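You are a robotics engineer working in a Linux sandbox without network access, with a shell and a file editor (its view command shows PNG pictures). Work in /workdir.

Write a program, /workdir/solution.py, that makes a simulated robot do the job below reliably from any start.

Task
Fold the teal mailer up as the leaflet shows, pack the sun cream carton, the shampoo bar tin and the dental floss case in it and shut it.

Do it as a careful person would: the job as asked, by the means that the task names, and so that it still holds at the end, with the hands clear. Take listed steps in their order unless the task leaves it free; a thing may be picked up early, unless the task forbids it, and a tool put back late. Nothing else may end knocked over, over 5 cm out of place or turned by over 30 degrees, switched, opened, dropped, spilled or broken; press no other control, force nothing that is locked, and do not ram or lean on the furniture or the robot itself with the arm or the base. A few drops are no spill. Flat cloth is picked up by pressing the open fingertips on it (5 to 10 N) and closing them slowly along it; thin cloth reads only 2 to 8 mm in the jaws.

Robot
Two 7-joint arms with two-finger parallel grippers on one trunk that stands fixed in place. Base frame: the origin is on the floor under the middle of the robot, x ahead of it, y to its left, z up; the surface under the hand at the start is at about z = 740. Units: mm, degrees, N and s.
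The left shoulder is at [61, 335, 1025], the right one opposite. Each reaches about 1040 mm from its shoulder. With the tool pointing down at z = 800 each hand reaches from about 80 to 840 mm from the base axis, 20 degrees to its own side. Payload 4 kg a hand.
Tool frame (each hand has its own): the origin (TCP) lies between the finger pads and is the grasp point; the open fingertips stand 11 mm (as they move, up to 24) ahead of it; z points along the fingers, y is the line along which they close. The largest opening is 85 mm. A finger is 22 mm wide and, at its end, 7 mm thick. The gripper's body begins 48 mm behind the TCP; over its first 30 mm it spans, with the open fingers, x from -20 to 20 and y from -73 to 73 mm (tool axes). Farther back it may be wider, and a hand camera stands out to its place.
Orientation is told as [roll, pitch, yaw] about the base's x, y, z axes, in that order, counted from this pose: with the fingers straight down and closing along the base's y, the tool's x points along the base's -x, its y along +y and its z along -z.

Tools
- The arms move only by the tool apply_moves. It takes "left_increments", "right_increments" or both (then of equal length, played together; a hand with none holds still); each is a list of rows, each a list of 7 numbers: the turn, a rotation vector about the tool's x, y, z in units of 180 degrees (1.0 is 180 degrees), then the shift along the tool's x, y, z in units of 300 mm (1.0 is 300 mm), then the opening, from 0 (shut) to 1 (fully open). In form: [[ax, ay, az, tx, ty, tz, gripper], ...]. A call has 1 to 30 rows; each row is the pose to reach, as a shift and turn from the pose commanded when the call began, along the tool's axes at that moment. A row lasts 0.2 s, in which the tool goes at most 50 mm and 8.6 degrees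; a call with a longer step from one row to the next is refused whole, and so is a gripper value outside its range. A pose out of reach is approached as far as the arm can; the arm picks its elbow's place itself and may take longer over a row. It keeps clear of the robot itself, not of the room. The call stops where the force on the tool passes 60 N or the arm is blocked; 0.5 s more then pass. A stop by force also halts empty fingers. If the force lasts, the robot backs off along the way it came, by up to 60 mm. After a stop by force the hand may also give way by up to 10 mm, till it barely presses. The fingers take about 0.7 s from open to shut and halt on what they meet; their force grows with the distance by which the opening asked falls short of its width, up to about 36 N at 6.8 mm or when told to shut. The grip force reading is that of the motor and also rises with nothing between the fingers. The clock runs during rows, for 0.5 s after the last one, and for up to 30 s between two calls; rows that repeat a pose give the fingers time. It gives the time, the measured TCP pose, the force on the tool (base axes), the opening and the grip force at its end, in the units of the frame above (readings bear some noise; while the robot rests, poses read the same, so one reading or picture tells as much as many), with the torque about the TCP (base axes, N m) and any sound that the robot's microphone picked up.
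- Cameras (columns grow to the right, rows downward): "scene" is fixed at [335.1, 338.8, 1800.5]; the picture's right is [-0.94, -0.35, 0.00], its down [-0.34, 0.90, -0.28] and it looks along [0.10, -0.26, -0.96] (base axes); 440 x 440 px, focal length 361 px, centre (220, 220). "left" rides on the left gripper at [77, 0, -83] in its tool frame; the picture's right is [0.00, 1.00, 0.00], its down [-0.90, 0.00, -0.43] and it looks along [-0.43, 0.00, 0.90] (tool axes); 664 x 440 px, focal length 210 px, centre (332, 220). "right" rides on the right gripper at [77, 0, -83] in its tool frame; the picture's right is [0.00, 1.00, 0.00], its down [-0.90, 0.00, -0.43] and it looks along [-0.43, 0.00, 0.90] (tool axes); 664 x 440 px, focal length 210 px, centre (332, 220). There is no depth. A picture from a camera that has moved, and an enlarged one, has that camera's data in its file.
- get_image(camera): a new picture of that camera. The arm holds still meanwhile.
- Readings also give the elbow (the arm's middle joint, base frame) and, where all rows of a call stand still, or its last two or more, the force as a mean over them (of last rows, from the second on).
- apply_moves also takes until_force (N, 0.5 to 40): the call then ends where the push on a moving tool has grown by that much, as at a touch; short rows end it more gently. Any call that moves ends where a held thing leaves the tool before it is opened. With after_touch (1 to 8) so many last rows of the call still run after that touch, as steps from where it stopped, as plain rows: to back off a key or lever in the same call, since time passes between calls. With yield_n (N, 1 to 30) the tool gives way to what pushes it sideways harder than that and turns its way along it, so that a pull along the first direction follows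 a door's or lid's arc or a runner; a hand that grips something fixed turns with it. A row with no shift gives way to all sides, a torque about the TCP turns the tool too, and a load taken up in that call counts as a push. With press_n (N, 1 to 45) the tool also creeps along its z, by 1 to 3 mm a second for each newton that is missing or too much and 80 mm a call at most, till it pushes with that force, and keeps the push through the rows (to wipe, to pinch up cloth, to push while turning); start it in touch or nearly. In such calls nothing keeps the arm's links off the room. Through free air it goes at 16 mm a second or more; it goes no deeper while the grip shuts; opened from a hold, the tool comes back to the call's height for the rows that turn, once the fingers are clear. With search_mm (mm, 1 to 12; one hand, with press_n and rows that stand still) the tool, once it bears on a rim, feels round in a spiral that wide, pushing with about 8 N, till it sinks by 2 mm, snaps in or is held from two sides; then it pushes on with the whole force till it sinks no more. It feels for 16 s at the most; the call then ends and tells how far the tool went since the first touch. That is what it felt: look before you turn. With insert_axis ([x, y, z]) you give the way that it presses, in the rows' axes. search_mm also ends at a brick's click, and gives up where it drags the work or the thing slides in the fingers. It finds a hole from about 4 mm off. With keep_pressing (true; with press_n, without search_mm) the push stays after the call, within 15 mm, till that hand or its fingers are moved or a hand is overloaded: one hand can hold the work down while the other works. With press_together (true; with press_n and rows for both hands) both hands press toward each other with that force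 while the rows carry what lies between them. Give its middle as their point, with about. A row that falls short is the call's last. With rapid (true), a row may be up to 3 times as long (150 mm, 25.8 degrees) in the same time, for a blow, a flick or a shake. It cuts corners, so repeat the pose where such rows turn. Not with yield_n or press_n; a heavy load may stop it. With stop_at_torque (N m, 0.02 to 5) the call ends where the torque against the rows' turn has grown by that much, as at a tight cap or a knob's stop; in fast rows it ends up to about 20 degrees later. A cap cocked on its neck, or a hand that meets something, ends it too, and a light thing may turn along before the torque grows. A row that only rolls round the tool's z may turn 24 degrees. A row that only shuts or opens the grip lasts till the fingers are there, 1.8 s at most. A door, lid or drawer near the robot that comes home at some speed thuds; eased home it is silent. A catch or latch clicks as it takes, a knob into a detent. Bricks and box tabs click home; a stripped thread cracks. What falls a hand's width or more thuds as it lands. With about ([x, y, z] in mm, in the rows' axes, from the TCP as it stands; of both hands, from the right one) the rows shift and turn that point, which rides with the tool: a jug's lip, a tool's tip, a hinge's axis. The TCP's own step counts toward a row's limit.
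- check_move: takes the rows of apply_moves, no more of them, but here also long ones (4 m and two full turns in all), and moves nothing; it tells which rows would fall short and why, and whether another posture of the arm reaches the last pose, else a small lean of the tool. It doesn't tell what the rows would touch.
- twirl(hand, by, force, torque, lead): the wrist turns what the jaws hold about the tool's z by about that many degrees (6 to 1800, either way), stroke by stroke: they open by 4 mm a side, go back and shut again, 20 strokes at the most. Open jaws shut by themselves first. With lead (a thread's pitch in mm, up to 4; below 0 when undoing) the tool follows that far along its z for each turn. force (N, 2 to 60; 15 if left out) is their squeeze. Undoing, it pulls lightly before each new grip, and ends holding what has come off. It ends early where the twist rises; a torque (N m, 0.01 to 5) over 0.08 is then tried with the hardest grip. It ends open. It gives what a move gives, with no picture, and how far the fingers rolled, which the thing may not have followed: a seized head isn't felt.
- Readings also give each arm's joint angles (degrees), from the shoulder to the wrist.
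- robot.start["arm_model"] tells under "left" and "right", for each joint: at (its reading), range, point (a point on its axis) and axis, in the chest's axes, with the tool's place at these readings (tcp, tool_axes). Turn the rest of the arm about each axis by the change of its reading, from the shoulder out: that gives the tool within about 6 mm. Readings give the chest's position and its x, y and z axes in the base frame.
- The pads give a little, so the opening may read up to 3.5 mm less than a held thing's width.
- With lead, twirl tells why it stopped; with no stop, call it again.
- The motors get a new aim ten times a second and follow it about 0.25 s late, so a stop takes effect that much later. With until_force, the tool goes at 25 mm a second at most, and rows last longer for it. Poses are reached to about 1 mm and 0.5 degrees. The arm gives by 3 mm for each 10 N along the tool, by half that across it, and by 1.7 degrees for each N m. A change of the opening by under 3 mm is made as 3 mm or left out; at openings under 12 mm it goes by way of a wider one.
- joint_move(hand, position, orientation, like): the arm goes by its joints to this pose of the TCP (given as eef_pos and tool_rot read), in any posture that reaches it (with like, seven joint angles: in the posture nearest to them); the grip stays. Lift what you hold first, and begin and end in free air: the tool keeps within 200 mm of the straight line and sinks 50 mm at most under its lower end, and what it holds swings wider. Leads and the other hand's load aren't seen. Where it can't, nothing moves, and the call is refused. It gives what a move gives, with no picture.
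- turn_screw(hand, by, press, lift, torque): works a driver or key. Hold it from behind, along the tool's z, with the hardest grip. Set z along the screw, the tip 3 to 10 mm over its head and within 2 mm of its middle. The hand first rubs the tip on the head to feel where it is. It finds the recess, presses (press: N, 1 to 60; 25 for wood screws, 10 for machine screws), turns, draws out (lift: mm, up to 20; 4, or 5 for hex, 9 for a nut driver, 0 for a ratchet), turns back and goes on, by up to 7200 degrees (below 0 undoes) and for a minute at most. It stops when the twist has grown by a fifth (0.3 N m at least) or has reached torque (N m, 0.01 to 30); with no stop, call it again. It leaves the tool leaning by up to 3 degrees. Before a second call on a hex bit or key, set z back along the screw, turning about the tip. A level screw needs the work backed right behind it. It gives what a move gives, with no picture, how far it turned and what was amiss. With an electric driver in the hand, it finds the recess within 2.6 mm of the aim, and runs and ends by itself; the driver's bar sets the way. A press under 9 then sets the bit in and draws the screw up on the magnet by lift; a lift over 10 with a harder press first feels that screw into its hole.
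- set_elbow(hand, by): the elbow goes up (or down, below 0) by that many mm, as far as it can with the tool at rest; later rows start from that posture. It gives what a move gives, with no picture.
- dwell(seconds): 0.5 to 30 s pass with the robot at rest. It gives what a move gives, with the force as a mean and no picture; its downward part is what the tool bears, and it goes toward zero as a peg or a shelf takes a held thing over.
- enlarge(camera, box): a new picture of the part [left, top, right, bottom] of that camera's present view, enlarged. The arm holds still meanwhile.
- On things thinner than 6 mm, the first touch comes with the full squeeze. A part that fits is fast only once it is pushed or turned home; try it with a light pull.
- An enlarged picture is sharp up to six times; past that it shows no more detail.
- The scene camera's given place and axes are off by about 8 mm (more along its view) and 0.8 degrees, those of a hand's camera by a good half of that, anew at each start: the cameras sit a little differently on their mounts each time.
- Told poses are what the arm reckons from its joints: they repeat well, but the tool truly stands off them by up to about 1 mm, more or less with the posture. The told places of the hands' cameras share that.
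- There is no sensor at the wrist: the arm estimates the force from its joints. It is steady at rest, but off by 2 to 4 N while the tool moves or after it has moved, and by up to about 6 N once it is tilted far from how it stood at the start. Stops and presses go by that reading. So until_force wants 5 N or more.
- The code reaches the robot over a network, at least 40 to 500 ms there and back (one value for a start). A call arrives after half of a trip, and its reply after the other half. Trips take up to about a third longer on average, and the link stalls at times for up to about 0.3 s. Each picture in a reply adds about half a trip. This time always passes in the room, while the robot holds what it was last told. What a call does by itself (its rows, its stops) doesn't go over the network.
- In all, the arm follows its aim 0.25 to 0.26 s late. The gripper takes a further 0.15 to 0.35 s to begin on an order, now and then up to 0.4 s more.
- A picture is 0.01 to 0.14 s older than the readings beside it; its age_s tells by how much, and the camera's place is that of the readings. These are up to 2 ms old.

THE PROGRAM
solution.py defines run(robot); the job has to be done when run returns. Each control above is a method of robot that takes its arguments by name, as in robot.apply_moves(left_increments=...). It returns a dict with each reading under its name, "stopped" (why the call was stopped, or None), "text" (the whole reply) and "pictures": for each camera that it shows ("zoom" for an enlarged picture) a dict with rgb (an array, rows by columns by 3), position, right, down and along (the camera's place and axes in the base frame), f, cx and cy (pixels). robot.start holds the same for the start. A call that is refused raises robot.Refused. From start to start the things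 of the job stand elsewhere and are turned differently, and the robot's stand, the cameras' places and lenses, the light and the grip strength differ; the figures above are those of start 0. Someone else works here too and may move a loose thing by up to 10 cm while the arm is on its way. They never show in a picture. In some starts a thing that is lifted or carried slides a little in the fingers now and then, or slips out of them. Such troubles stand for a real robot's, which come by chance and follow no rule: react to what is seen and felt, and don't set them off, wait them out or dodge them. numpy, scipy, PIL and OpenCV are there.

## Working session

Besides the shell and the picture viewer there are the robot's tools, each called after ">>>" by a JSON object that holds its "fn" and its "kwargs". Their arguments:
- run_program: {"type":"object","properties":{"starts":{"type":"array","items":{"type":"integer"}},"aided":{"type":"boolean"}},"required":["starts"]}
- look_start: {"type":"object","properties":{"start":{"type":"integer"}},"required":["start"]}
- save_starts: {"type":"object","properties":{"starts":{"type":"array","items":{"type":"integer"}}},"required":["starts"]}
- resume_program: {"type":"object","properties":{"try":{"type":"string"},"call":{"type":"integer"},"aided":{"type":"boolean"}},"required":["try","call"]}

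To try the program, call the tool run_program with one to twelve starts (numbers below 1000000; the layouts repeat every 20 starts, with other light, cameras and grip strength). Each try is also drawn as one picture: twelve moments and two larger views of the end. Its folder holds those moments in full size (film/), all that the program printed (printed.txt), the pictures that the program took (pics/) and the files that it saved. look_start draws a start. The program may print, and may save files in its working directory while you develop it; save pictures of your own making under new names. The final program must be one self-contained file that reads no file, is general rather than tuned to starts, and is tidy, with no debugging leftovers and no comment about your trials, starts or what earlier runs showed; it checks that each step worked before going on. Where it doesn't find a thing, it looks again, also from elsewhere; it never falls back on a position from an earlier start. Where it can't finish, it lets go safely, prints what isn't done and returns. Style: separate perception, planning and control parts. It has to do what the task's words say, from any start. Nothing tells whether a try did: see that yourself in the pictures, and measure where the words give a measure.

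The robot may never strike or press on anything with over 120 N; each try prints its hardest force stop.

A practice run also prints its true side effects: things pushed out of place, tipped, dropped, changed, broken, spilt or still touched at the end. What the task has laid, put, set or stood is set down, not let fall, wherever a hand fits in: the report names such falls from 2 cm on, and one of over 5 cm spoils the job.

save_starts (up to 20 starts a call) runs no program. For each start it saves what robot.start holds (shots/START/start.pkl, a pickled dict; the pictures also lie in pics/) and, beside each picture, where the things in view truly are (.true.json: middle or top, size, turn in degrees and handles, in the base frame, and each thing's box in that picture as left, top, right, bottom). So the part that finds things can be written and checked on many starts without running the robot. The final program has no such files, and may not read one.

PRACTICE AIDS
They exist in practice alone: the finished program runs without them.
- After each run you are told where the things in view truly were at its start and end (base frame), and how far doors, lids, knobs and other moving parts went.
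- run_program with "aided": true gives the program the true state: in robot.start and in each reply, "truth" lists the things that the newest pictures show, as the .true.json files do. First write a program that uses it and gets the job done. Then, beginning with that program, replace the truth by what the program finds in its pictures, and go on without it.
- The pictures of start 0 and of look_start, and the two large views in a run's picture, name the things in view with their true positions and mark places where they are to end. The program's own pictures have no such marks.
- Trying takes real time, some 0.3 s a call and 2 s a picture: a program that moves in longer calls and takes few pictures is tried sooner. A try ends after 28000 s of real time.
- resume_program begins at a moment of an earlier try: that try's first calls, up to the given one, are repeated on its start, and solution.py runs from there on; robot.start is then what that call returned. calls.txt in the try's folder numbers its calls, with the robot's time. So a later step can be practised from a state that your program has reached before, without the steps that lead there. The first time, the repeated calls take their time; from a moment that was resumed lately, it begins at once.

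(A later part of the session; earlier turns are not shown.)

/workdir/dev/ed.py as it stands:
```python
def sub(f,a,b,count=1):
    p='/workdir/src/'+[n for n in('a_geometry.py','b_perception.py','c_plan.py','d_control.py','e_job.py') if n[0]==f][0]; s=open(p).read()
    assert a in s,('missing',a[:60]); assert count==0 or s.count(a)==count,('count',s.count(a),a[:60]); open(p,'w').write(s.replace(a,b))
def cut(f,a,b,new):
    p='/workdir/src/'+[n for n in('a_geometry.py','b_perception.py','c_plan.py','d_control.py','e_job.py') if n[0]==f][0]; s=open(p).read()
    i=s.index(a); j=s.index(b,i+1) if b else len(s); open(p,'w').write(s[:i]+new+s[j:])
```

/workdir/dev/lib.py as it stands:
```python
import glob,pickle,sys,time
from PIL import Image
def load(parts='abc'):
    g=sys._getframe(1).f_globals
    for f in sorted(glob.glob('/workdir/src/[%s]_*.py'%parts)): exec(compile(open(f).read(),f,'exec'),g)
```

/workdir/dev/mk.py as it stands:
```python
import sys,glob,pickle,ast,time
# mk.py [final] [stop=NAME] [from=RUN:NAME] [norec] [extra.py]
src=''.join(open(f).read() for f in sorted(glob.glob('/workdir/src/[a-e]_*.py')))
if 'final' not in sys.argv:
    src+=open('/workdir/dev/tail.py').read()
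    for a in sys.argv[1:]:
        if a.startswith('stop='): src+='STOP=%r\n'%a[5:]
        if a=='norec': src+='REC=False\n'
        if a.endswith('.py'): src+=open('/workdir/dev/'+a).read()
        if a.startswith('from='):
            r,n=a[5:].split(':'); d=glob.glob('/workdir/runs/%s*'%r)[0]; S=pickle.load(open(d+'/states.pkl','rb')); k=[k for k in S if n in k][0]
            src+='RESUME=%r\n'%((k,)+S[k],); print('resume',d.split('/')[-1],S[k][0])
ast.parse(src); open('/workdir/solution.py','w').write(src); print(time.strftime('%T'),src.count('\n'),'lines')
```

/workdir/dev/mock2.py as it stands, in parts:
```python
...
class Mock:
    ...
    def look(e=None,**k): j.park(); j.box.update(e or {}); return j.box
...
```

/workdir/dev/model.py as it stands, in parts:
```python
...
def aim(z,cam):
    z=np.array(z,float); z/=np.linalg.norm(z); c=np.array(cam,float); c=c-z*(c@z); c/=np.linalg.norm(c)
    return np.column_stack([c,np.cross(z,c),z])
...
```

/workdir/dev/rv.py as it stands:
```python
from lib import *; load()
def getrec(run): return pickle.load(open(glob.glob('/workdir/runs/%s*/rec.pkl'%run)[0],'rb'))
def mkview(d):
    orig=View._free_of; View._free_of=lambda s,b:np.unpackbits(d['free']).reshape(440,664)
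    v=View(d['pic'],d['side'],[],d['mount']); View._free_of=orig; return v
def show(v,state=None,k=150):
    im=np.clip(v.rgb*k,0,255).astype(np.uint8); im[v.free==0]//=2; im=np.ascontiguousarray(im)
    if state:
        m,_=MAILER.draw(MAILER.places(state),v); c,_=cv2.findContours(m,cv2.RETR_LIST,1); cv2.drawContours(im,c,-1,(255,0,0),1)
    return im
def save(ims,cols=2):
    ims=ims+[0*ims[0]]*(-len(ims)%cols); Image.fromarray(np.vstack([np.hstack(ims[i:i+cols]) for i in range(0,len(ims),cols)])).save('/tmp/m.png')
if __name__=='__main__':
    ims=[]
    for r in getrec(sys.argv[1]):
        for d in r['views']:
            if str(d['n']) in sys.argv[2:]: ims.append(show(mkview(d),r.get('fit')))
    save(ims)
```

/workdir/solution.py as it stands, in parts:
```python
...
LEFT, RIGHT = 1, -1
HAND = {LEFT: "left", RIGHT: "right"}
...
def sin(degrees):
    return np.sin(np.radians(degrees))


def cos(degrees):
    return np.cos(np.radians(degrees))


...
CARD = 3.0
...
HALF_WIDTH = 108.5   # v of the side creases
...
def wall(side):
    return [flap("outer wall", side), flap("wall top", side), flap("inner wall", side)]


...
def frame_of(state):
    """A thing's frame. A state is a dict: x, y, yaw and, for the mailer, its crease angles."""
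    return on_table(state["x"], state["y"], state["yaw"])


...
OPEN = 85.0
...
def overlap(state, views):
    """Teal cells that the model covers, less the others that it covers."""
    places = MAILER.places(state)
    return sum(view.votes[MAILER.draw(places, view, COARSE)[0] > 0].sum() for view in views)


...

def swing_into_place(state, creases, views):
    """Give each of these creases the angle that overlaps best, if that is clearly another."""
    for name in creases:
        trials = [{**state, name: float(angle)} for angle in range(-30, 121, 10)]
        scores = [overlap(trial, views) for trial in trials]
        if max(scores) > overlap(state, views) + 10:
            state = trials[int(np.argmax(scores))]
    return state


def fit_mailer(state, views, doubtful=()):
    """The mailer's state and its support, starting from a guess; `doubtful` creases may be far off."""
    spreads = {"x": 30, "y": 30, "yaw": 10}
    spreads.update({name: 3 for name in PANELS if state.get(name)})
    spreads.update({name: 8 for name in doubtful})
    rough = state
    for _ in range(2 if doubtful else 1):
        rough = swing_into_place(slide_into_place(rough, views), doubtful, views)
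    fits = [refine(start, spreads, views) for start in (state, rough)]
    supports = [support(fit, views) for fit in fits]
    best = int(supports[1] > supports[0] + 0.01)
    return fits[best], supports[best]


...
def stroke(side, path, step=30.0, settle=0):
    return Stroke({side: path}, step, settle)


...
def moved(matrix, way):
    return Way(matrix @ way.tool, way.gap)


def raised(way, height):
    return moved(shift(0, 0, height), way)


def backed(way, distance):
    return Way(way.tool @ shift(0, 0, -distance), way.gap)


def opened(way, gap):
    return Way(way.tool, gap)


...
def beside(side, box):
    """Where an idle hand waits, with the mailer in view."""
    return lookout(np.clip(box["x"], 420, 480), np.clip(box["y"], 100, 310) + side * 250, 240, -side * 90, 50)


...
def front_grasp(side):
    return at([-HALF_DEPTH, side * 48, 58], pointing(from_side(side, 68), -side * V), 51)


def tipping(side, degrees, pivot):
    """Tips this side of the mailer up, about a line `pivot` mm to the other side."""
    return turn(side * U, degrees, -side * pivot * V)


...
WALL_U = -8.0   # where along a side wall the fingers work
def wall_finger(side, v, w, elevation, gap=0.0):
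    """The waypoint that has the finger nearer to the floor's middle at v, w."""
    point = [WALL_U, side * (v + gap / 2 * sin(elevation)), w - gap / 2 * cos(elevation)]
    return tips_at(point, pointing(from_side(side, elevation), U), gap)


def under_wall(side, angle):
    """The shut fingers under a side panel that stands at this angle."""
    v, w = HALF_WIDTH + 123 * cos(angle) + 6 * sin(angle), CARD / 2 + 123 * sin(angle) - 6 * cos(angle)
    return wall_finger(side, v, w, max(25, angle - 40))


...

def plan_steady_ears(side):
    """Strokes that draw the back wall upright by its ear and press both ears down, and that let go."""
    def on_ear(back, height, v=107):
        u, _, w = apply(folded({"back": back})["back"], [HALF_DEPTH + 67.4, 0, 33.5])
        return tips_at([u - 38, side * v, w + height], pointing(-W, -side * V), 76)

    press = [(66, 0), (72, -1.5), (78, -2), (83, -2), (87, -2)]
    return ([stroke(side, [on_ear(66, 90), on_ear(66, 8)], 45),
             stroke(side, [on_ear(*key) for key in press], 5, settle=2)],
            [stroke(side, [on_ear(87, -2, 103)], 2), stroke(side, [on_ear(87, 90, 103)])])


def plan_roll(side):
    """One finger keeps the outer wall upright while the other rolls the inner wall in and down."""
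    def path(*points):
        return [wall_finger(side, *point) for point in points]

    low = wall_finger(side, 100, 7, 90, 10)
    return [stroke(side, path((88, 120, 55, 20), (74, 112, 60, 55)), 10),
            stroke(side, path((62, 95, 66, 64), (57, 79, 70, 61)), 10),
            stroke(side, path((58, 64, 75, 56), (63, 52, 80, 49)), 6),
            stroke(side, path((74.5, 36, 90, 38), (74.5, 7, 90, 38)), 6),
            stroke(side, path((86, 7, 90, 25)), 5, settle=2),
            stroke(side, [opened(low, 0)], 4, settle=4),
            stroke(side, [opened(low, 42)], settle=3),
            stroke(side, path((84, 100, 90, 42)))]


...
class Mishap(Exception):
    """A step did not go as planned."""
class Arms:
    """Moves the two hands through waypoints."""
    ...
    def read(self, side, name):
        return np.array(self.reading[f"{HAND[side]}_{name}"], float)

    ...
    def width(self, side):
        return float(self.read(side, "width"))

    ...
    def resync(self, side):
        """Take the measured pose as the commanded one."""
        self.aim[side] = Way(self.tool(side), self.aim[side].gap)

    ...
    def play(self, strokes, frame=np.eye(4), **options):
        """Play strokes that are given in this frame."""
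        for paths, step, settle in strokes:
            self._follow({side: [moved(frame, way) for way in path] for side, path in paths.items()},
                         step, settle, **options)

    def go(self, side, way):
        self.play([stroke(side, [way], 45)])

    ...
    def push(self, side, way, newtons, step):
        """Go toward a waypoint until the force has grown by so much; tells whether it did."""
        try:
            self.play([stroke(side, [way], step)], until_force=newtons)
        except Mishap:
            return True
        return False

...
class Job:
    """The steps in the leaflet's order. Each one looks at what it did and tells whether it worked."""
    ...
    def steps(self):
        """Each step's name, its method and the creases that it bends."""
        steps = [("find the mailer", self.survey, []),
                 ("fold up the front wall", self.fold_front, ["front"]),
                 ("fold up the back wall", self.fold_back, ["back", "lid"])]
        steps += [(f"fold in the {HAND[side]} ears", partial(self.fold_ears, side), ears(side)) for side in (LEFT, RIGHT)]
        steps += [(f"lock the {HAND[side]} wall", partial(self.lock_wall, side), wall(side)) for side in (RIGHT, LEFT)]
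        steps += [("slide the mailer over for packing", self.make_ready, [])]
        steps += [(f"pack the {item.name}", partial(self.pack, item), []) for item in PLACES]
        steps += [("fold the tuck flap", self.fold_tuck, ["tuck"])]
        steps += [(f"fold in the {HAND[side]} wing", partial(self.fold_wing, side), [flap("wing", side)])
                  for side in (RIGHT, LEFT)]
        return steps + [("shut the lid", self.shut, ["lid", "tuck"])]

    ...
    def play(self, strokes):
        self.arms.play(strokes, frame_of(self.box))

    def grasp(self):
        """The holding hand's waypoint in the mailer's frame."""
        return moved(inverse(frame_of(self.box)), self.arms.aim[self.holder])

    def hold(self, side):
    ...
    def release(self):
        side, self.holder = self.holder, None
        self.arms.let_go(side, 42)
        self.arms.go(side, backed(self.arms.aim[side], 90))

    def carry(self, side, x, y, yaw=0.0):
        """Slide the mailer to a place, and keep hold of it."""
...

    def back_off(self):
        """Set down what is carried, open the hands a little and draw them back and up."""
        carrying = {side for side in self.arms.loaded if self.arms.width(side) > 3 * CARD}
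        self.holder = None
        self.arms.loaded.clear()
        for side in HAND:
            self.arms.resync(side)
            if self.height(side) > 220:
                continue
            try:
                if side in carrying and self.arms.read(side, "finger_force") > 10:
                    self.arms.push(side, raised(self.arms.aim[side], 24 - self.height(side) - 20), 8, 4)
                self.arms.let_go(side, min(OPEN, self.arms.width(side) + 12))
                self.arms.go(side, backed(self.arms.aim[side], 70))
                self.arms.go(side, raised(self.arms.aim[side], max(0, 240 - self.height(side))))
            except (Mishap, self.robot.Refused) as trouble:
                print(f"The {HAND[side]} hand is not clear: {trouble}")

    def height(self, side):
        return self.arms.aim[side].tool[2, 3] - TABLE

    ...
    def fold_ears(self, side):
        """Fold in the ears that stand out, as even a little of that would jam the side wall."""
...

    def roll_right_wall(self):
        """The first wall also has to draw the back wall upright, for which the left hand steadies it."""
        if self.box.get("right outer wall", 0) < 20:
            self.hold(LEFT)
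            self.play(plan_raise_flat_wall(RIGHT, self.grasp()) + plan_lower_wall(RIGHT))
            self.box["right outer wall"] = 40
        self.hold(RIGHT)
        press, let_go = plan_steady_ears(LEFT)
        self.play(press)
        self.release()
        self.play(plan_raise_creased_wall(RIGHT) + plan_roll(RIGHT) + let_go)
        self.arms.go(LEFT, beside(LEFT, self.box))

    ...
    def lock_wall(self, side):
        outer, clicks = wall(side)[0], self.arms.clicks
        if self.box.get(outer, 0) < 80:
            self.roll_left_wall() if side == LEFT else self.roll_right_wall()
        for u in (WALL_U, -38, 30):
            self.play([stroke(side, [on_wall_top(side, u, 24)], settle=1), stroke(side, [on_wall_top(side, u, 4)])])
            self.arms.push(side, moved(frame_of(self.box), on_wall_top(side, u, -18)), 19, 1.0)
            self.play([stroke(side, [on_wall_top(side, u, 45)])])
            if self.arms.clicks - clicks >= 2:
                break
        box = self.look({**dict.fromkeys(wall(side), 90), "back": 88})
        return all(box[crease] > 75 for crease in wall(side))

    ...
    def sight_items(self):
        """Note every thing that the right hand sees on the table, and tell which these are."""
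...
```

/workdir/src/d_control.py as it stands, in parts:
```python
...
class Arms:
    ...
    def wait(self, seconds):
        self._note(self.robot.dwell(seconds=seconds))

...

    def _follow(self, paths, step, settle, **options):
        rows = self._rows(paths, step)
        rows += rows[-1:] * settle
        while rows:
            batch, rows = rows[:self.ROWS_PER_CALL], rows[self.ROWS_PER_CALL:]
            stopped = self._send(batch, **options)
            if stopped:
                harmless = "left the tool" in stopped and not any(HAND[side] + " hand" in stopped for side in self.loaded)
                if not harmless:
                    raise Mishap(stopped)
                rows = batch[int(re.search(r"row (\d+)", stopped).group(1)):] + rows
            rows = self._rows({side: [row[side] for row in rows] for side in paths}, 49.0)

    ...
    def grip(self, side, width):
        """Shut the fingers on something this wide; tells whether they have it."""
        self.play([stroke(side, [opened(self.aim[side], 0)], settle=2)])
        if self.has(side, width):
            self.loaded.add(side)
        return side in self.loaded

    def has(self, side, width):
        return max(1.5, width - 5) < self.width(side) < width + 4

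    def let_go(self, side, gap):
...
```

```bash
cd /workdir/dev; cat > /tmp/e.py <<'E'
from ed import *
# ---- joint sweep of creases
cut('b','def swing_into_place(','def fit_mailer','''def swing_into_place(state, creases, views):
    """Give these creases the angles that overlap best, if they are clearly others.

    The first is tried against all the rest together, since one bend can make up for another; then each alone.
    """
    def sweep(trials):
        best = max(({**state, **trial} for trial in trials), key=lambda trial: overlap(trial, views))
        return best if overlap(best, views) > overlap(state, views) + 10 else state

    if len(creases) > 1:
        first, *rest = creases
        state = sweep({first: a, **dict.fromkeys(rest, b)} for a in range(0, 91, 15) for b in range(0, 91, 15))
    for name in creases:
        state = sweep({name: angle} for angle in range(-30, 121, 10))
    return state


''')
cut('c','def under_wall(','def plan_steady_ears','''def is_bent(side, box):
    """Whether a side panel has lost its stiffness at the wall's top."""
    return sum(box.get(crease, 0) for crease in wall(side)[1:]) > 22


def under_wall(side, angle, bent, gap=0.0):
    """The lower finger under a side panel that stands at this angle; a bent one is taken near its foot."""
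    reach, elevation = 58 if bent else 123, max(25, angle - 40)
    v = HALF_WIDTH + reach * cos(angle) + 6 * sin(angle) - gap * sin(elevation)
    w = CARD / 2 + reach * sin(angle) - 6 * cos(angle) + gap * cos(elevation)
    return wall_finger(side, v, w, elevation, gap)


def raising(side, bent, gap=0.0):
    return [under_wall(side, angle, bent, gap) for angle in (35, 50, 65, 78, 90)]


def plan_crease_wall(side, grasp, bent):
    """The holding hand tips the mailer so that the fingers get under its side panel, which they raise and lower."""
    tip, height, elevation = (tipping(side, 10, 110), 45, 20) if side == LEFT else (tipping(side, 14, 263), 58, 25)
    under = [(270, height), (215, height)] + [(165, 0.7 * height)] * bent
    return [stroke(side, [wall_finger(side, 280, 130, 25), wall_finger(side, 295, 75, 25)], 45),
            stroke(-side, [moved(tip, grasp)], 10),
            stroke(side, [wall_finger(side, v, w, elevation) for v, w in under]),
            stroke(-side, [grasp], 10),
            stroke(side, raising(side, bent), 15),
            stroke(side, raising(side, bent)[-2::-1] + [wall_finger(side, 290, 80, 25), wall_finger(side, 290, 170, 30)])]


''')
cut('c','def plan_roll(','            stroke(side, path((62, 95','''def plan_roll(side, bent):
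    """One finger raises the creased wall and keeps it upright while the other rolls the inner wall in and down."""
    def path(*points):
        return [wall_finger(side, *point) for point in points]

    gap, low = OPEN * bent, wall_finger(side, 100, 7, 90, 10)
    take = [] if bent else path((88, 120, 55, 20), (74, 112, 60, 55))
    return [stroke(side, path((290, 170 + gap, 30, gap), (280, 70 + gap, 25, gap)) + [under_wall(side, 30, bent, gap)], 45),
            stroke(side, raising(side, bent, gap), 15),
            stroke(side, take, 10),
''')
sub('c','''def is_bent(side, box):
    """Whether a side panel has lost its stiffness at the wall's top."""
    return sum(box.get(crease, 0) for crease in wall(side)[1:]) > 22''','''def is_bent(side, box):
    """Whether a side panel has lost its stiffness at the wall's top."""
    return bool(sum(box.get(crease, 0) for crease in wall(side)[1:]) > 22)''')
sub('e','''        steps += [(f"lock the {HAND[side]} wall", partial(self.lock_wall, side), wall(side)) for side in (RIGHT, LEFT)]
''','''        for side in (RIGHT, LEFT):
            steps += [(f"crease the {HAND[side]} wall", partial(self.crease_wall, side), wall(side)),
                      (f"lock the {HAND[side]} wall", partial(self.lock_wall, side), wall(side))]
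''')
cut('e','    def roll_right_wall','        for u in (WALL_U','''    def crease_wall(self, side):
        outer, top, inner = wall(side)
        if self.box.get(outer, 0) < 25:
            if side == LEFT:
                self.carry(RIGHT, 440, 240)
            if not self.fold_ears(side):
                raise Mishap("an ear stands out")
            self.hold(-side)
            self.play(plan_crease_wall(side, self.grasp(), is_bent(side, self.box)))
            self.look({outer: 40, top: self.box.get(top, 0), inner: self.box.get(inner, 0)})
        return self.box[outer] >= 25

    def roll_wall(self, side):
        """The first wall also has to draw the back wall upright, for which the left hand steadies it."""
        if not self.crease_wall(side):
            raise Mishap("it lies flat")
        self.hold(RIGHT)
        roll = plan_roll(side, is_bent(side, self.box))
        if side == LEFT:
            self.play(roll)
        else:
            press, let_go = plan_steady_ears(LEFT)
            self.play(press)
            self.release()
            self.play(roll + let_go)
            self.arms.go(LEFT, beside(LEFT, self.box))

    def lock_wall(self, side):
        clicks = self.arms.clicks
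        if self.box[wall(side)[0]] < 80:
            self.roll_wall(side)
''')
cut('e','    def back_off(','    def height(','''    def set_down(self, side):
        """Lower what a hand holds until it rests on something."""
        if side == self.holder:
            self.arms.push(side, moved(frame_of(self.box), opened(front_grasp(side), None)), 8, 5)
        elif side in self.arms.loaded and self.arms.width(side) > 3 * CARD and self.arms.read(side, "finger_force") > 10:
            self.arms.push(side, raised(self.arms.aim[side], 4 - self.height(side)), 8, 4)

    def back_off(self):
        """Set down what is held, open the hands a little and draw them back and up, the holding one last."""
        for side in sorted(HAND, key=lambda side: side == self.holder):
            self.arms.resync(side)
            if self.height(side) > 220:
                continue
            try:
                self.set_down(side)
                self.arms.let_go(side, min(OPEN, self.arms.width(side) + 20))
                self.arms.go(side, backed(self.arms.aim[side], 70))
                self.arms.go(side, raised(self.arms.aim[side], max(0, 240 - self.height(side))))
            except (Mishap, self.robot.Refused) as trouble:
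                print(f"The {HAND[side]} hand is not clear: {trouble}")
        self.holder = None
        self.arms.loaded.clear()

''')
E
PYTHONPATH=. python3 /tmp/e.py
cat > inj1.py <<'E'
_pr=plan_roll; _cuts={RIGHT:[5],LEFT:[7]}
class _Boom(list):
    pass
_play=Arms.play
def plan_roll(side,bent):
    r=_pr(side,bent)
    if _cuts[side]: r=r[:_cuts[side].pop(0)]+['boom']
    return r
def _p(self,strokes,frame=np.eye(4),**o):
    for s in strokes:
        if s=='boom': raise Mishap('injected')
        _play(self,[s],frame,**o)
Arms.play=_p
_pk=Job.pick
def _pick(self,item):
    w=_pk(self,item); self.sight_items(); return w
Job.pick=_pick
E
python3 mk.py && timeout 500 python3 mock2.py 0 2>&1 | tail -8; python3 mk.py inj1.py "from=038_start2:lock the right" "stop=fold the tuck"; sed -i 's/^RESUME=(.lock the right wall./RESUME=("crease the right wall"/' ../solution.py; grep -c 'RESUME=("crease' ../solution.py
```

```text
07:51:44 1615 lines
start 0
13 fold_front (12) table -17
76 lock_wall/roll_wall (9) box 8 left back ear row 8 left
212 shut/park (12) box -8 tuck row 1 left
The mailer is folded, packed and shut.
213 calls 380 s
resume 038_start2 91
07:51:49 1634 lines
1
```

>>> {"fn": "resume_program", "kwargs": {"try": "038_start2", "call": 91, "aided": true}}

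```text
start 2: the program ran to its end; ended at 403 s after 113 calls; force stops 0; side effects: none; picture: runs/040_start2/film.png
truly, at the start (base frame, mm): teal mailer middle [430.0, 208.0, 741.0], turned -113.0 degrees; sun cream carton middle [575.0, -291.0, 756.0], turned 4.0 degrees; teal mailer inside top [434.0, 207.0, 743.0], turned -113.0 degrees; shampoo bar tin middle [561.0, -211.0, 755.0], turned -7.0 degrees; dental floss case middle [580.0, -125.0, 754.0], turned 7.0 degrees; toiletry board middle [573.0, -206.0, 745.0], turned 1.0 degrees; teal mailer back wall middle [525.0, 168.0, 741.0], turned to -0.0 degrees (shut 90.0, open 0.0); teal mailer right outer wall middle [374.0, 75.0, 741.0], turned to 0.0 degrees (shut 90.0, open 0.0); teal mailer right back ear middle [471.0, 44.0, 741.0], turned to 0.0 degrees (shut 90.0, open 0.0); teal mailer right wall top middle [358.0, 38.0, 741.0], turned to 0.0 degrees (shut 90.0, open 0.0); teal mailer front wall middle [335.0, 248.0, 741.0], turned to 0.0 degrees (shut 90.0, open 0.0); teal mailer right front ear middle [284.0, 123.0, 741.0], turned to -0.0 degrees (shut 90.0, open 0.0); teal mailer right inner wall middle [343.0, 2.0, 741.0], turned to 0.0 degrees (shut 90.0, open 0.0); teal mailer lid middle [618.0, 129.0, 741.0], turned to 0.0 degrees (shut 90.0, open 0.0); teal mailer right lid wing middle [571.0, 14.0, 741.0], turned to 0.0 degrees (shut 90.0, open 0.0); teal mailer left back ear middle [576.0, 293.0, 741.0], turned to 0.0 degrees (shut 90.0, open 0.0)
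truly, at the end (base frame, mm): teal mailer middle [425.0, 168.0, 797.0], turned -47.0 degrees; sun cream carton middle [575.0, -291.0, 756.0], turned 4.0 degrees; teal mailer inside top [428.0, 170.0, 794.0], turned -47.0 degrees; shampoo bar tin middle [561.0, -211.0, 755.0], turned -7.0 degrees; dental floss case middle [580.0, -125.0, 754.0], turned 7.0 degrees; teal mailer left lid wing middle [468.0, 377.0, 753.0], turned to 0.5 degrees (shut 90.0, open 0.0); teal mailer right front ear middle [510.0, 88.0, 857.0], turned to 68.8 degrees (shut 90.0, open 0.0); teal mailer left front ear middle [356.0, 256.0, 857.0], turned to 76.8 degrees (shut 90.0, open 0.0); teal mailer right wall top middle [567.0, 61.0, 818.0], turned to 22.4 degrees (shut 90.0, open 0.0); teal mailer right outer wall middle [531.0, 75.0, 806.0], turned to 29.4 degrees (shut 90.0, open 0.0); teal mailer left back ear middle [399.0, 291.0, 779.0], turned to 83.4 degrees (shut 90.0, open 0.0); toiletry board middle [573.0, -206.0, 745.0], turned 1.0 degrees; teal mailer left inner wall middle [276.0, 335.0, 800.0], turned to -0.5 degrees (shut 90.0, open 0.0); teal mailer left wall top middle [302.0, 305.0, 799.0], turned to -0.7 degrees (shut 90.0, open 0.0); teal mailer right inner wall middle [582.0, 90.0, 838.0], turned to 58.6 degrees (shut 90.0, open 0.0); teal mailer left outer wall middle [328.0, 275.0, 798.0], turned to 2.3 degrees (shut 90.0, open 0.0)
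truly, parts that move: teal mailer back wall turns from 90 (shut) to 0 (open) degrees: -0 at the start, -0 to 140.6 on the way, 70.1 at the end; teal mailer right outer wall turns from 90 (shut) to 0 (open) degrees: 0 at the start, -0.2 to 90.3 on the way, 29.4 at the end; teal mailer right back ear turns from 90 (shut) to 0 (open) degrees: 0 at the start, -0.7 to 161.7 on the way, 83 at the end; teal mailer right wall top turns from 90 (shut) to 0 (open) degrees: 0 at the start, 0 to 98.5 on the way, 22.4 at the end; teal mailer front wall turns from 90 (shut) to 0 (open) degrees: 0 at the start, 0 to 141.1 on the way, 78.2 at the end; teal mailer right front ear turns from 90 (shut) to 0 (open) degrees: -0 at the start, -12.6 to 160.7 on the way, 68.8 at the end; teal mailer right inner wall turns from 90 (shut) to 0 (open) degrees: 0 at the start, 0 to 109.7 on the way, 58.6 at the end; teal mailer lid turns from 90 (shut) to 0 (open) degrees: 0 at the start, -43.7 to 25.5 on the way, -19.1 at the end
Could not lock the right wall: injected
Could not lock the right wall: the mailer is not where or as it should be
Could not lock the right wall: the mailer is not where or as it should be
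Could not lock the right wall: the mailer is not where or as it should be
Not done: lock the right wall, crease the left wall, lock the left wall, slide the mailer over for packing, pack the shampoo bar tin, pack the dental floss case, pack the sun cream carton, fold the tuck flap, fold in the right wing, fold in the left wing, shut the lid
```

```bash
cd /workdir/dev; sed -n '1,/== slide/p' ../runs/040_start2/log.txt | grep -v "park\|back_off\|hold" | cut -c1-150
```

```text
== crease the right wall call 91 t=180 edge 263
92 crease_wall R[-8 -295 76] F[2 -1 -1] w0 F=90 lFE=86 lBE=88 B=69 rFE=87 rBE=85 L=-22 [-1 2 1 0]  
93 crease_wall L[-67 55 89] F[-1 0 1] w3 F=77 lO=8 lW=3 lI=2 [-2 7 1 19]  
94 crease_wall R[-8 -215 59] F[1 -1 -2] w0 [-3 7 1 19]  
95 crease_wall L[-66 39 36] F[2 1 2] w3 F=90 lO=1 B=66 lW=1 rO=27 rI=6 rW=7 [0 2 1 1]  
96 crease_wall R[-8 -115 125] F[0 -1 -2] w0 rFE=89 rBE=87 rO=85 rW=5 [0 2 1 0]  
97 crease_wall R[-8 -290 171] F[0 -1 -1] w0 rFE=87 rBE=85 rO=40 rI=1 rW=1  
99 LOOK fit_ 1: s0.93 err[1.1 -2.7 -0.5] rO=40/40 rW=2/1 rI=1/1 0.1s
   EARS rBE=86/85 rFE=90/87
== lock the right wall call 99 t=200 edge 263
100 release L[-68 41 37] F[1 0 2] w42 F=83 [-1 3 1 0]  
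101 release L[-68 75 121] F[1 -1 -1] w42  
104 LOOK fit_ 2: s0.94 err[0.5 -0.6 -0.4] 0.1s
   EARS lBE=88/88 lFE=86/86 rBE=84/85 rFE=86/87
107 roll_wall L[26 106 85] F[0 -1 1] w77 [0 0 -1 1]  
108 roll_wall L[1 106 71] F[0 -2 6] w76 B=88 [0 0 0 0]  
109 release R[-66 -40 39] F[1 0 -2] w42  
110 release R[-66 -73 122] F[-1 0 -2] w42  
111 roll_wall R[-8 -218 58] F[2 -1 -1] w0  
112 roll_wall R[-7 -114 125] F[1 -1 0] w0 q[1 67 -76 97 -109 -35 85] rFE=89 rBE=89 rO=87 rI=4 rW=4  
113 roll_wall R[-8 -98 100] F[-1 -4 1] w55 q[10 67 -74 87 -113 -46 88] lFE=88 rO=90 rI=13 rW=33 [0 0 0 1]  
114 roll_wall R[-8 -86 69] F[0 0 1] w61 q[20 69 -70 76 -116 -57 90] rI=11 rW=75 [0 0 -1 0]  
115 roll_wall R[-7 -87 49] F[-1 -2 5] w48 q[28 70 -67 65 -119 -69 93] rI=21 rW=98  
!! Could not lock the right wall: injected
126 LOOK fit_ 2: s0.90 err[0.1 0.1 0.4] rO=49/49 rW=31/56 rI=37/9 0.2s
   EARS lBE=88/88 lFE=88/86 rBE=84/85 rFE=86/87
129 roll_wall L[26 107 84] F[1 0 0] w76  
130 roll_wall L[1 107 71] F[0 0 5] w76 [-1 0 0 0]  
131 release R[-67 -42 37] F[0 -2 2] w42  
132 release R[-68 -75 121] F[-1 2 -1] w42 B=89 rI=9 rW=56  
133 roll_wall R[-8 -145 63] F[1 -1 -1] w85 q[-2 71 -46 110 -113 22 102] rO=50 rW=66  
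134 roll_wall R[-9 -82 86] F[0 -2 -1] w85 q[12 63 -58 92 -122 -21 93] rFE=89 rBE=89 rO=84 rW=58  
135 roll_wall R[-8 -88 71] F[1 -3 0] w72 q[23 63 -58 76 -129 -50 96] lFE=90 lBE=92 rO=66 rI=87 rW=23 [0 12 0 1]  
136 roll_wall R[-8 -86 62] F[-1 -2 11] w70 e10 q[29 65 -56 66 -130 -61 98] rFE=100 rBE=101 rO=70 rI=110 rW=6 [0 12 0 0]  
137 roll_wall R[-7 -92 30] F[-4 -6 22] w74 e15 q[39 70 -51 52 -130 -76 101] lFE=85 lBE=86 rFE=88 rBE=88 [0 11 0 0]  
138 roll_wall R[-7 -95 29] F[0 3 18] w73 e13 q[38 70 -52 53 -130 -75 101] rO=66 rI=103 rW=13  
139 roll_wall R[-8 -99 28] F[2 10 15] w73 e14 q[37 70 -52 55 -130 -73 100] lFE=82 lBE=82 [-1 8 0 0]  
140 roll_wall R[-8 -99 29] F[-2 3 0] w73 e14 q[37 70 -52 55 -130 -74 100]  
141 roll_wall R[-8 -112 95] F[0 -1 -1] w73 e14 q[37 65 -54 53 -132 -81 102] lFE=77 lO=17 lBE=79 rBE=86 rO=47 [-1 -9 0 18]  
142 roll_wall L[0 103 69] F[0 -1 1] w76 lBE=84  
143 roll_wall L[0 103 160] F[0 0 0] w76 F=83 B=84 [-1 -8 1 16]  
144 roll_wall L[-2 242 233] F[1 3 0] w83 [-1 -7 1 16]  
145 lock_wall R[-7 -104 108] F[-2 0 -1] w73 q[37 64 -55 52 -132 -82 102] rBE=83 [0 0 0 17]  
146 lock_wall R[-8 -103 89] F[-1 2 0] w73 q[37 65 -54 53 -131 -79 101] rBE=87 [-1 2 0 15]  
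147 lock_wall R[-8 -103 67] F[-1 0 1] w73 q[36 67 -54 55 -130 -77 101] rFE=94 rBE=95 rO=54 [-1 3 0 10]  
148 lock_wall R[-9 -104 130] F[-2 1 1] w73 q[37 63 -56 50 -132 -85 103] B=81 rFE=86 rBE=82 rO=44 [-1 -3 0 20]  
149 lock_wall R[-38 -104 109] F[0 0 0] w73 q[38 62 -54 57 -133 -80 98] rBE=89 rO=47 [-31 0 0 17]  
150 lock_wall R[-38 -104 89] F[-1 2 0] w73 q[37 64 -54 59 -132 -77 97] rFE=90 rBE=94 rO=50 [-31 2 0 14]  
151 lock_wall R[-38 -103 67] F[-1 2 1] w73 q[37 65 -54 60 -131 -75 96] rFE=94 rBE=102 rO=54 [-31 3 0 10]  
152 lock_wall R[-39 -104 130] F[2 1 -1] w73 q[38 61 -55 55 -133 -82 99] rFE=86 rBE=85 rO=44 rI=105 [-31 -2 0 20]  
153 lock_wall R[30 -104 109] F[-1 0 0] w73 q[37 67 -55 43 -131 -85 108] rBE=90 rO=47 [37 -1 1 17]  
154 lock_wall R[31 -103 89] F[-2 -1 1] w73 q[37 68 -54 45 -130 -83 108] rFE=89 rBE=96 rO=50 [37 1 0 14]  
155 lock_wall R[30 -103 67] F[0 1 2] w73 q[36 70 -54 46 -130 -80 107] rFE=94 rBE=104 rO=54 [37 3 1 10]  
156 lock_wall R[29 -104 130] F[-2 1 -3] w73 q[38 66 -55 41 -131 -88 109] rFE=86 rBE=86 rO=44 [37 -3 0 20]  
160 LOOK fit_ 2: s0.13 err[63.4 34.1 -92.1] F=89/78 B=-9/70 lFE=88/77 rFE=86/69 rO=88/29 rW=15/22 rI=16/59 0.2s
160 LOOK find 2: s0.07 err[50.3 36.5 -108.2] F=90/78 B=107/70 lFE=88/77 rFE=86/69 rO=92/29 rW=90/22 rI=90/59 0.3s
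161 look_around L[56 -30 299] F[1 1 0] w83 L=-19  
163 look_around L[-10 -110 299] F[0 0 0] w83  
165 look_around L[7 172 252] F[1 1 2] w83 lI=-0  
167 look_around R[10 -229 290] F[-1 0 0] w85  
169 look_around R[-18 -240 290] F[0 3 1] w85  
171 look_around R[14 -422 254] F[0 0 -1] w85  
172 LOOK find 6: s0.11 err[156.2 22.5 -165.1] F=93/78 B=-21/70 L=93/-19 lFE=88/77 rFE=83/69 rO=102/29 rW=90/22 rI=90/59 0.7s
!! Could not lock the right wall: the mailer is not where or as it should be
176 LOOK fit_ 2: s0.07 err[84.4 73.5 -122.1] F=91/78 lFE=88/77 rFE=86/69 rO=74/29 rW=12/22 rI=12/59 0.2s
176 LOOK find 2: s0.07 err[82.5 74.5 -121.1] F=90/78 lFE=88/77 rFE=86/69 rO=47/29 rW=31/22 rI=37/59 0.3s
177 look_around L[58 -31 299] F[0 -1 0] w83  
179 look_around L[-9 -110 299] F[-1 0 -2] w83  
181 look_around L[8 172 252] F[0 1 2] w83  
183 look_around R[10 -230 290] F[0 1 0] w85  
185 look_around R[-19 -241 289] F[-1 2 1] w85  
187 look_around R[13 -423 252] F[0 -1 -1] w85  
188 LOOK find 6: s0.14 err[155.8 20.1 -163.8] F=92/78 B=29/70 L=52/-19 lFE=88/77 rFE=83/69 rO=112/29 rW=38/22 rI=28/59 0.6s
!! Could not lock the right wall: the mailer is not where or as it should be
192 LOOK fit_ 2: s0.06 err[71.3 80.4 -121.6] F=90/78 lFE=88/77 rFE=86/69 rO=56/29 rW=42/22 rI=43/59 0.2s
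192 LOOK find 2: s0.07 err[83.2 75.4 -121.1] F=91/78 lFE=88/77 rFE=86/69 rO=51/29 rW=31/22 rI=36/59 0.3s
193 look_around L[56 -32 297] F[0 -1 0] w83  
195 look_around L[-11 -110 297] F[-1 1 0] w83  
197 look_around L[6 172 251] F[-1 0 2] w83  
199 look_around R[11 -230 291] F[1 2 -2] w85  
201 look_around R[-17 -240 289] F[-2 3 1] w85  
203 look_around R[15 -423 253] F[0 0 0] w85  
204 LOOK find 6: s0.10 err[154.1 18.9 -162.2] F=89/78 B=50/70 L=30/-19 lFE=88/77 rFE=84/69 rO=110/29 rW=25/22 rI=25/59 0.6s
!! Could not lock the right wall: the mailer is not where or as it should be
!! Not done: lock the right wall, crease the left wall, lock the left wall, slide the mailer over for packing, pack the shampoo bar tin, pack the dent
== end t=403 F=78 lFE=77 lO=2 lBE=83 B=70 rFE=69 lW=-1 rBE=83 lI=-0 rO=29 L=-19 rI=59 rW=22 rG=1 lG=0 T=0
```

```bash
cd /workdir/dev; cat > /tmp/e.py <<'E'
from ed import *
sub('c','gap, low = OPEN * bent,','gap, low = 60 * bent,')
sub('d','''                         step, settle, **options)

''','''                         step, settle, **options)
            for side in set(paths) - self.loaded:
                self._check_empty(side)

    def _check_empty(self, side):
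        if self.width(side) > self.aim[side].gap + 18:
            self.wait(0.7)
        if self.width(side) > self.aim[side].gap + 18:
            raise Mishap(f"something is caught in the {HAND[side]} fingers")

''')
sub('d','''        self.play([stroke(side, [opened(self.aim[side], 0)], settle=2)])
        if self.has(side, width):
            self.loaded.add(side)
        return side in self.loaded
''','''        self.loaded.add(side)
        self.play([stroke(side, [opened(self.aim[side], 0)], settle=2)])
        if not self.has(side, width):
            self.loaded.discard(side)
        return side in self.loaded
''')
E
PYTHONPATH=. python3 /tmp/e.py; python3 mk.py inj1.py "from=040_start2:lock the right" "stop=fold the tuck"
```

```text
resume 040_start2 99
07:58:09 1643 lines
```

>>> {"fn": "resume_program", "kwargs": {"try": "040_start2", "call": 99, "aided": true}}

```text
start 2: the program ran to its end; ended at 484 s after 157 calls; force stops 0; side effects: none; picture: runs/041_start2/film.png
truly, at the start (base frame, mm): teal mailer middle [430.0, 208.0, 741.0], turned -113.0 degrees; sun cream carton middle [575.0, -291.0, 756.0], turned 4.0 degrees; teal mailer inside top [434.0, 207.0, 743.0], turned -113.0 degrees; shampoo bar tin middle [561.0, -211.0, 755.0], turned -7.0 degrees; dental floss case middle [580.0, -125.0, 754.0], turned 7.0 degrees; toiletry board middle [573.0, -206.0, 745.0], turned 1.0 degrees; teal mailer back wall middle [525.0, 168.0, 741.0], turned to -0.0 degrees (shut 90.0, open 0.0); teal mailer right outer wall middle [374.0, 75.0, 741.0], turned to 0.0 degrees (shut 90.0, open 0.0); teal mailer right back ear middle [471.0, 44.0, 741.0], turned to 0.0 degrees (shut 90.0, open 0.0); teal mailer right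 wall top middle [358.0, 38.0, 741.0], turned to 0.0 degrees (shut 90.0, open 0.0); teal mailer front wall middle [335.0, 248.0, 741.0], turned to 0.0 degrees (shut 90.0, open 0.0); teal mailer right front ear middle [284.0, 123.0, 741.0], turned to -0.0 degrees (shut 90.0, open 0.0); teal mailer right inner wall middle [343.0, 2.0, 741.0], turned to 0.0 degrees (shut 90.0, open 0.0); teal mailer lid middle [618.0, 129.0, 741.0], turned to 0.0 degrees (shut 90.0, open 0.0); teal mailer right lid wing middle [571.0, 14.0, 741.0], turned to 0.0 degrees (shut 90.0, open 0.0); teal mailer left back ear middle [576.0, 293.0, 741.0], turned to 0.0 degrees (shut 90.0, open 0.0)
truly, at the end (base frame, mm): teal mailer middle [419.0, 200.0, 741.0], turned -90.0 degrees; sun cream carton middle [424.0, 160.0, 753.0], turned 180.0 degrees; teal mailer inside top [423.0, 200.0, 743.0], turned -90.0 degrees; shampoo bar tin middle [397.0, 226.0, 752.0], turned 52.0 degrees; dental floss case middle [450.0, 225.0, 751.0], turned 90.0 degrees; teal mailer tuck flap middle [547.0, 199.0, 965.0], turned to -0.0 degrees (shut 90.0, open 0.0); teal mailer left lid wing middle [511.0, 324.0, 875.0], turned to 0.6 degrees (shut 90.0, open 0.0); teal mailer right lid wing middle [510.0, 75.0, 876.0], turned to 0.6 degrees (shut 90.0, open 0.0); teal mailer lid middle [510.0, 199.0, 875.0], turned to -21.7 degrees (shut 90.0, open 0.0); teal mailer right wall top middle [419.0, 95.0, 815.0], turned to 86.4 degrees (shut 90.0, open 0.0); teal mailer left wall top middle [420.0, 305.0, 814.0], turned to 90.7 degrees (shut 90.0, open 0.0); teal mailer right inner wall middle [419.0, 99.0, 779.0], turned to 93.0 degrees (shut 90.0, open 0.0); teal mailer left outer wall middle [420.0, 309.0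, 778.0], turned to 89.6 degrees (shut 90.0, open 0.0); teal mailer right outer wall middle [418.0, 92.0, 778.0], turned to 89.6 degrees (shut 90.0, open 0.0); teal mailer left inner wall middle [420.0, 301.0, 778.0], turned to 88.7 degrees (shut 90.0, open 0.0); teal mailer right back ear middle [455.0, 95.0, 777.0], turned to 89.6 degrees (shut 90.0, open 0.0)
truly, parts that move: teal mailer back wall turns from 90 (shut) to 0 (open) degrees: -0 at the start, -0 to 89.8 on the way, 89.7 at the end; teal mailer right outer wall turns from 90 (shut) to 0 (open) degrees: 0 at the start, 0 to 90.3 on the way, 89.6 at the end; teal mailer right back ear turns from 90 (shut) to 0 (open) degrees: 0 at the start, 0 to 90 on the way, 89.6 at the end; teal mailer right wall top turns from 90 (shut) to 0 (open) degrees: 0 at the start, 0 to 99.4 on the way, 86.4 at the end; teal mailer front wall turns from 90 (shut) to 0 (open) degrees: 0 at the start, 0 to 90.7 on the way, 90.3 at the end; teal mailer right front ear turns from 90 (shut) to 0 (open) degrees: -0 at the start, -0 to 90 on the way, 89.6 at the end; teal mailer right inner wall turns from 90 (shut) to 0 (open) degrees: 0 at the start, 0 to 109.2 on the way, 93 at the end; teal mailer lid turns from 90 (shut) to 0 (open) degrees: 0 at the start, -22.1 to 0 on the way, -21.7 at the end
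Could not lock the right wall: injected
Could not lock the left wall: injected
```

```bash
cd /workdir/dev; sed -n '/injected/,/== slide/p' ../runs/041_start2/log.txt | grep -v "park\|back_off\|hold\|release\|look_around" | sed 's/ q\[[^]]*\]//' | cut -c1-130 | head -80
```

```text
!! Could not lock the right wall: injected
126 LOOK fit_ 2: s0.91 err[-0.1 -0.4 -0.3] rO=48/49 rW=30/56 rI=37/8 0.2s
   EARS lBE=88/88 lFE=86/86 rBE=82/85 rFE=84/87
129 roll_wall L[26 107 84] F[0 0 0] w76  
130 roll_wall L[0 107 71] F[1 -2 6] w77  
133 roll_wall R[-8 -148 53] F[2 -2 -1] w61 lBE=87 rI=10 rBE=87 rO=49 rW=75  
134 roll_wall R[-8 -91 79] F[0 -2 -2] w61 rFE=89 rBE=89 rO=85 rW=61  
135 roll_wall R[-8 -85 69] F[0 -1 0] w60 rW=80  
136 roll_wall R[-8 -86 49] F[-2 1 2] w49 rI=18 rO=90 rW=99  
137 roll_wall R[-7 -93 10] F[1 -2 7] w38 rI=58  
138 roll_wall R[-8 -97 9] F[-3 -1 4] w26 rI=81 rW=85  
139 roll_wall R[-9 -102 9] F[1 4 3] w9 lFE=84 lBE=85 rI=109 rW=71 [-2 3 0 0]  
140 roll_wall R[-9 -102 11] F[0 -1 1] w42 rI=100 rW=80 [-2 3 -1 0]  
141 roll_wall R[-8 -104 101] F[-1 0 0] w42  
142 roll_wall L[-1 104 71] F[0 1 7] w77 lFE=89 lBE=90  
143 roll_wall L[-1 103 160] F[-1 -1 0] w76 F=84 lFE=86 lBE=88  
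144 roll_wall L[-2 242 234] F[1 -1 0] w84  
145 lock_wall R[-8 -103 100] F[-2 1 1] w0  
146 lock_wall R[-8 -103 81] F[-2 -1 1] w0  
147 lock_wall R[-8 -103 76] F[-1 -1 2] w0 e18 F=88 rI=93 rW=86 [-1 3 0 0] click, click stopped in row 19 (right hand): the force o
148 lock_wall R[-8 -104 121] F[-1 0 0] w0  
152 LOOK fit_ 2: s0.93 err[-0.4 -0.5 -0.6] B=90/90 rBE=83/90 rFE=84/90 rO=90/90 rW=90/86 rI=90/93 0.2s
   EARS lBE=90/88 lFE=88/86
== crease the left wall call 152 t=309 edge 263
156 carry R[-65 -104 35] F[0 -1 -2] w3 [0 -64 1 0]  
157 LOOK fit_ 1: s0.93 err[1.1 -0.6 0.1] rBE=83/90 rFE=84/90 0.1s
   EARS lBE=90/88 lFE=88/86
158 crease_wall L[-7 295 75] F[0 0 2] w0 [-1 1 0 0]  
159 crease_wall R[-67 -45 47] F[0 -1 -1] w3 [-1 -2 0 10]  
160 crease_wall L[-7 217 45] F[1 5 2] w0 lO=3 lW=3 lI=2 [-1 -5 0 9]  
161 crease_wall R[-67 -37 36] F[-1 -1 0] w3 lO=24 lW=6 lI=5 [-1 1 0 0]  
162 crease_wall L[-7 115 125] F[1 2 0] w0 lFE=89 lO=86 [0 0 0 0]  
163 crease_wall L[-8 290 170] F[1 1 2] w0 lFE=86 lI=1 [-1 1 0 0]  
165 LOOK fit_ 1: s0.94 err[1.0 -0.1 -0.1] lO=38/86 lW=2/5 lI=1/1 rBE=83/90 rFE=84/90 0.1s
   EARS lBE=90/88 lFE=88/86
== lock the left wall call 165 t=333 edge 263
166 roll_wall L[-8 216 57] F[1 1 2] w0 lO=38 lW=1 [0 0 0 0]  
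167 roll_wall L[-8 114 124] F[1 1 1] w0 lFE=89 lO=87 lW=4 lI=4 [-1 0 0 0]  
168 roll_wall L[-7 97 99] F[2 1 3] w56 lO=90 lW=33 lI=13 [0 -1 0 0]  
169 roll_wall L[-7 85 69] F[0 0 3] w61 lW=75 [0 0 0 0]  
170 roll_wall L[-7 86 48] F[1 0 3] w50 lW=100 lI=19  
171 roll_wall L[-8 94 9] F[1 1 4] w38 lI=59 [-1 0 0 0]  
172 roll_wall L[-8 97 8] F[2 -1 4] w24 lW=82 lI=85 [0 0 0 0]  
!! Could not lock the left wall: injected
176 set_down R[-66 -39 36] F[-1 0 -1] w3 [0 -1 0 0]  
183 LOOK fit_ 2: s0.77 err[1.4 -0.5 -0.1] lO=49/51 lW=114/56 lI=92/43 rBE=83/90 rFE=85/90 0.2s
186 roll_wall L[-9 149 52] F[0 0 3] w59 [0 0 0 0]  
187 roll_wall L[-9 93 79] F[0 2 0] w60 lFE=89 lO=84 [1 0 0 0]  
188 roll_wall L[-9 87 69] F[0 1 1] w62 [0 0 0 0]  
189 roll_wall L[-8 88 48] F[-1 0 1] w50 lO=87 lW=71 lI=53 [1 -1 0 0]  
190 roll_wall L[-9 94 7] F[0 0 2] w38 lO=90 lW=91 lI=68 [0 -1 0 0]  
191 roll_wall L[-10 98 8] F[0 -2 0] w26 lBE=90 lW=83 lI=84 [0 1 0 0]  stopped in row 4 (left hand): the held thing left the tool; 
192 roll_wall L[-8 105 8] F[-1 2 2] w9 lW=71 lI=109 [1 0 0 0]  
193 roll_wall L[-8 105 10] F[0 -1 0] w42 lW=79 lI=100 [0 1 0 0]  
194 roll_wall L[-8 104 101] F[0 0 0] w42  
195 lock_wall L[-8 104 100] F[0 0 -1] w0  
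196 lock_wall L[-7 104 80] F[1 0 0] w0 [0 0 0 0]  
197 lock_wall L[-7 104 76] F[0 1 3] w0 e18 lW=91 lI=89 [0 1 0 0] click, click stopped in row 14 (left hand): the force on the tool
198 lock_wall L[-8 104 122] F[-1 0 1] w0  
200 LOOK fit_ 1: s0.93 err[1.0 -0.7 0.2] B=91/90 lO=94/90 lW=90/91 lI=90/89 rBE=83/90 rFE=85/90 0.2s
== slide the mailer over for packing call 200 t=397 edge 263
```

```bash
cd /workdir/dev; sed -n '/== slide/,$p' ../runs/041_start2/log.txt | grep -v "park\|hold\|release" | sed 's/ q\[[^]]*\]//' | cut -c1-140 | head -70
```

```text
== slide the mailer over for packing call 200 t=397 edge 263
202 carry R[-90 -76 35] F[0 2 -1] w3 [-24 -38 0 0]  
203 LOOK fit_ 1: s0.94 err[0.8 -0.3 0.2] rBE=83/90 rFE=85/90 0.1s
208 LOOK fit_ 2: s0.94 err[1.6 -0.9 -0.4] rBE=84/90 0.1s
== pack the shampoo bar tin call 208 t=405 edge 263
209 find R[63 -429 289] F[0 1 -1] w85 [-2 1 0 0]  
210 SEE sun c m0.26 [-1 2] h4 f6 denta m0.10 [-1 -1] h97 f6 shamp m0.08 [0 -1] h0 f6
211 locate R[183 -476 159] F[-2 2 0] w85  
212 SEE sun c m0.16 [0 2] h3 f6 denta m0.15 [0 -2] h97 f6 shamp m0.09 [0 -1] h30 f6
213 pick R[143 -410 120] F[0 0 0] w85  
214 SEE denta m0.07 [-1 -1] h97 f6 shamp m0.06 [0 1] h120 f6
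215 pick R[143 -409 42] F[-1 -1 0] w73  
216 pick R[143 -409 15] F[-2 0 2] w73  
217 pick R[143 -409 11] F[-3 1 3] w52  
218 pick R[144 -410 42] F[-1 1 0] w52  
219 SEE
220 pack R[-23 27 28] F[-1 1 2] w52  
221 pack R[-23 27 8] F[-2 -1 2] w52  
222 pack R[-24 27 10] F[-2 -1 1] w63  
223 pack R[-23 27 209] F[-2 1 -1] w63  
224 pack R[-14 -58 270] F[0 1 1] w85  
== pack the dental floss case call 225 t=431 edge 263
226 locate R[170 -399 159] F[-2 -1 0] w85  
227 SEE sun c m0.30 [1 6] h4 f6 denta m0.06 [0 -1] h97 f6
228 pick R[161 -323 122] F[0 1 0] w85  
229 SEE denta m0.13 [-1 1] h98 f6
230 pick R[161 -324 40] F[-2 1 1] w64  
231 pick R[162 -324 14] F[-4 0 -1] w64  
232 pick R[162 -324 11] F[-2 1 0] w44  
233 pick R[161 -324 42] F[-1 0 0] w44  
234 SEE
235 pack R[32 26 28] F[-1 2 0] w44  
236 pack R[31 26 8] F[-1 0 0] w44  
237 pack R[30 26 10] F[-1 0 -1] w54  
238 pack R[31 26 209] F[-3 1 -1] w54  
239 pack R[-14 -58 270] F[-1 2 1] w85  
== pack the sun cream carton call 240 t=456 edge 263
241 locate R[82 -490 159] F[0 1 0] w85  
242 SEE sun c m0.13 [1 -1] h4 f6
243 pick R[160 -490 122] F[-1 -1 0] w85  
244 SEE sun c m0.17 [2 0] h4 f6
245 pick R[159 -490 42] F[-2 1 0] w56  
246 pick R[159 -491 14] F[-1 -1 1] w56  
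247 pick R[158 -491 10] F[-2 -1 1] w35  
248 pick R[158 -491 42] F[-2 0 -1] w35  
249 SEE
250 pack R[4 -64 99] F[-2 0 1] w35  
251 pack R[4 -38 28] F[-1 0 1] w35  
252 pack R[4 -38 8] F[-2 2 1] w35  
253 pack R[4 -38 10] F[-2 1 2] w46  
254 pack R[5 -38 208] F[-2 -1 0] w46  
255 pack R[-15 -58 270] F[0 0 0] w85  
== end t=484 F=90 lFE=90 lO=90 lBE=90 rFE=90 B=90 lW=91 rI=93 rBE=90 rO=90 lI=89 rW=86 lG=1 rG=1 L=-22 T=-0
```

```bash
cd /workdir/dev; python3 rv.py 041_start2 219 234 249 255
```

```text
(no output)
```

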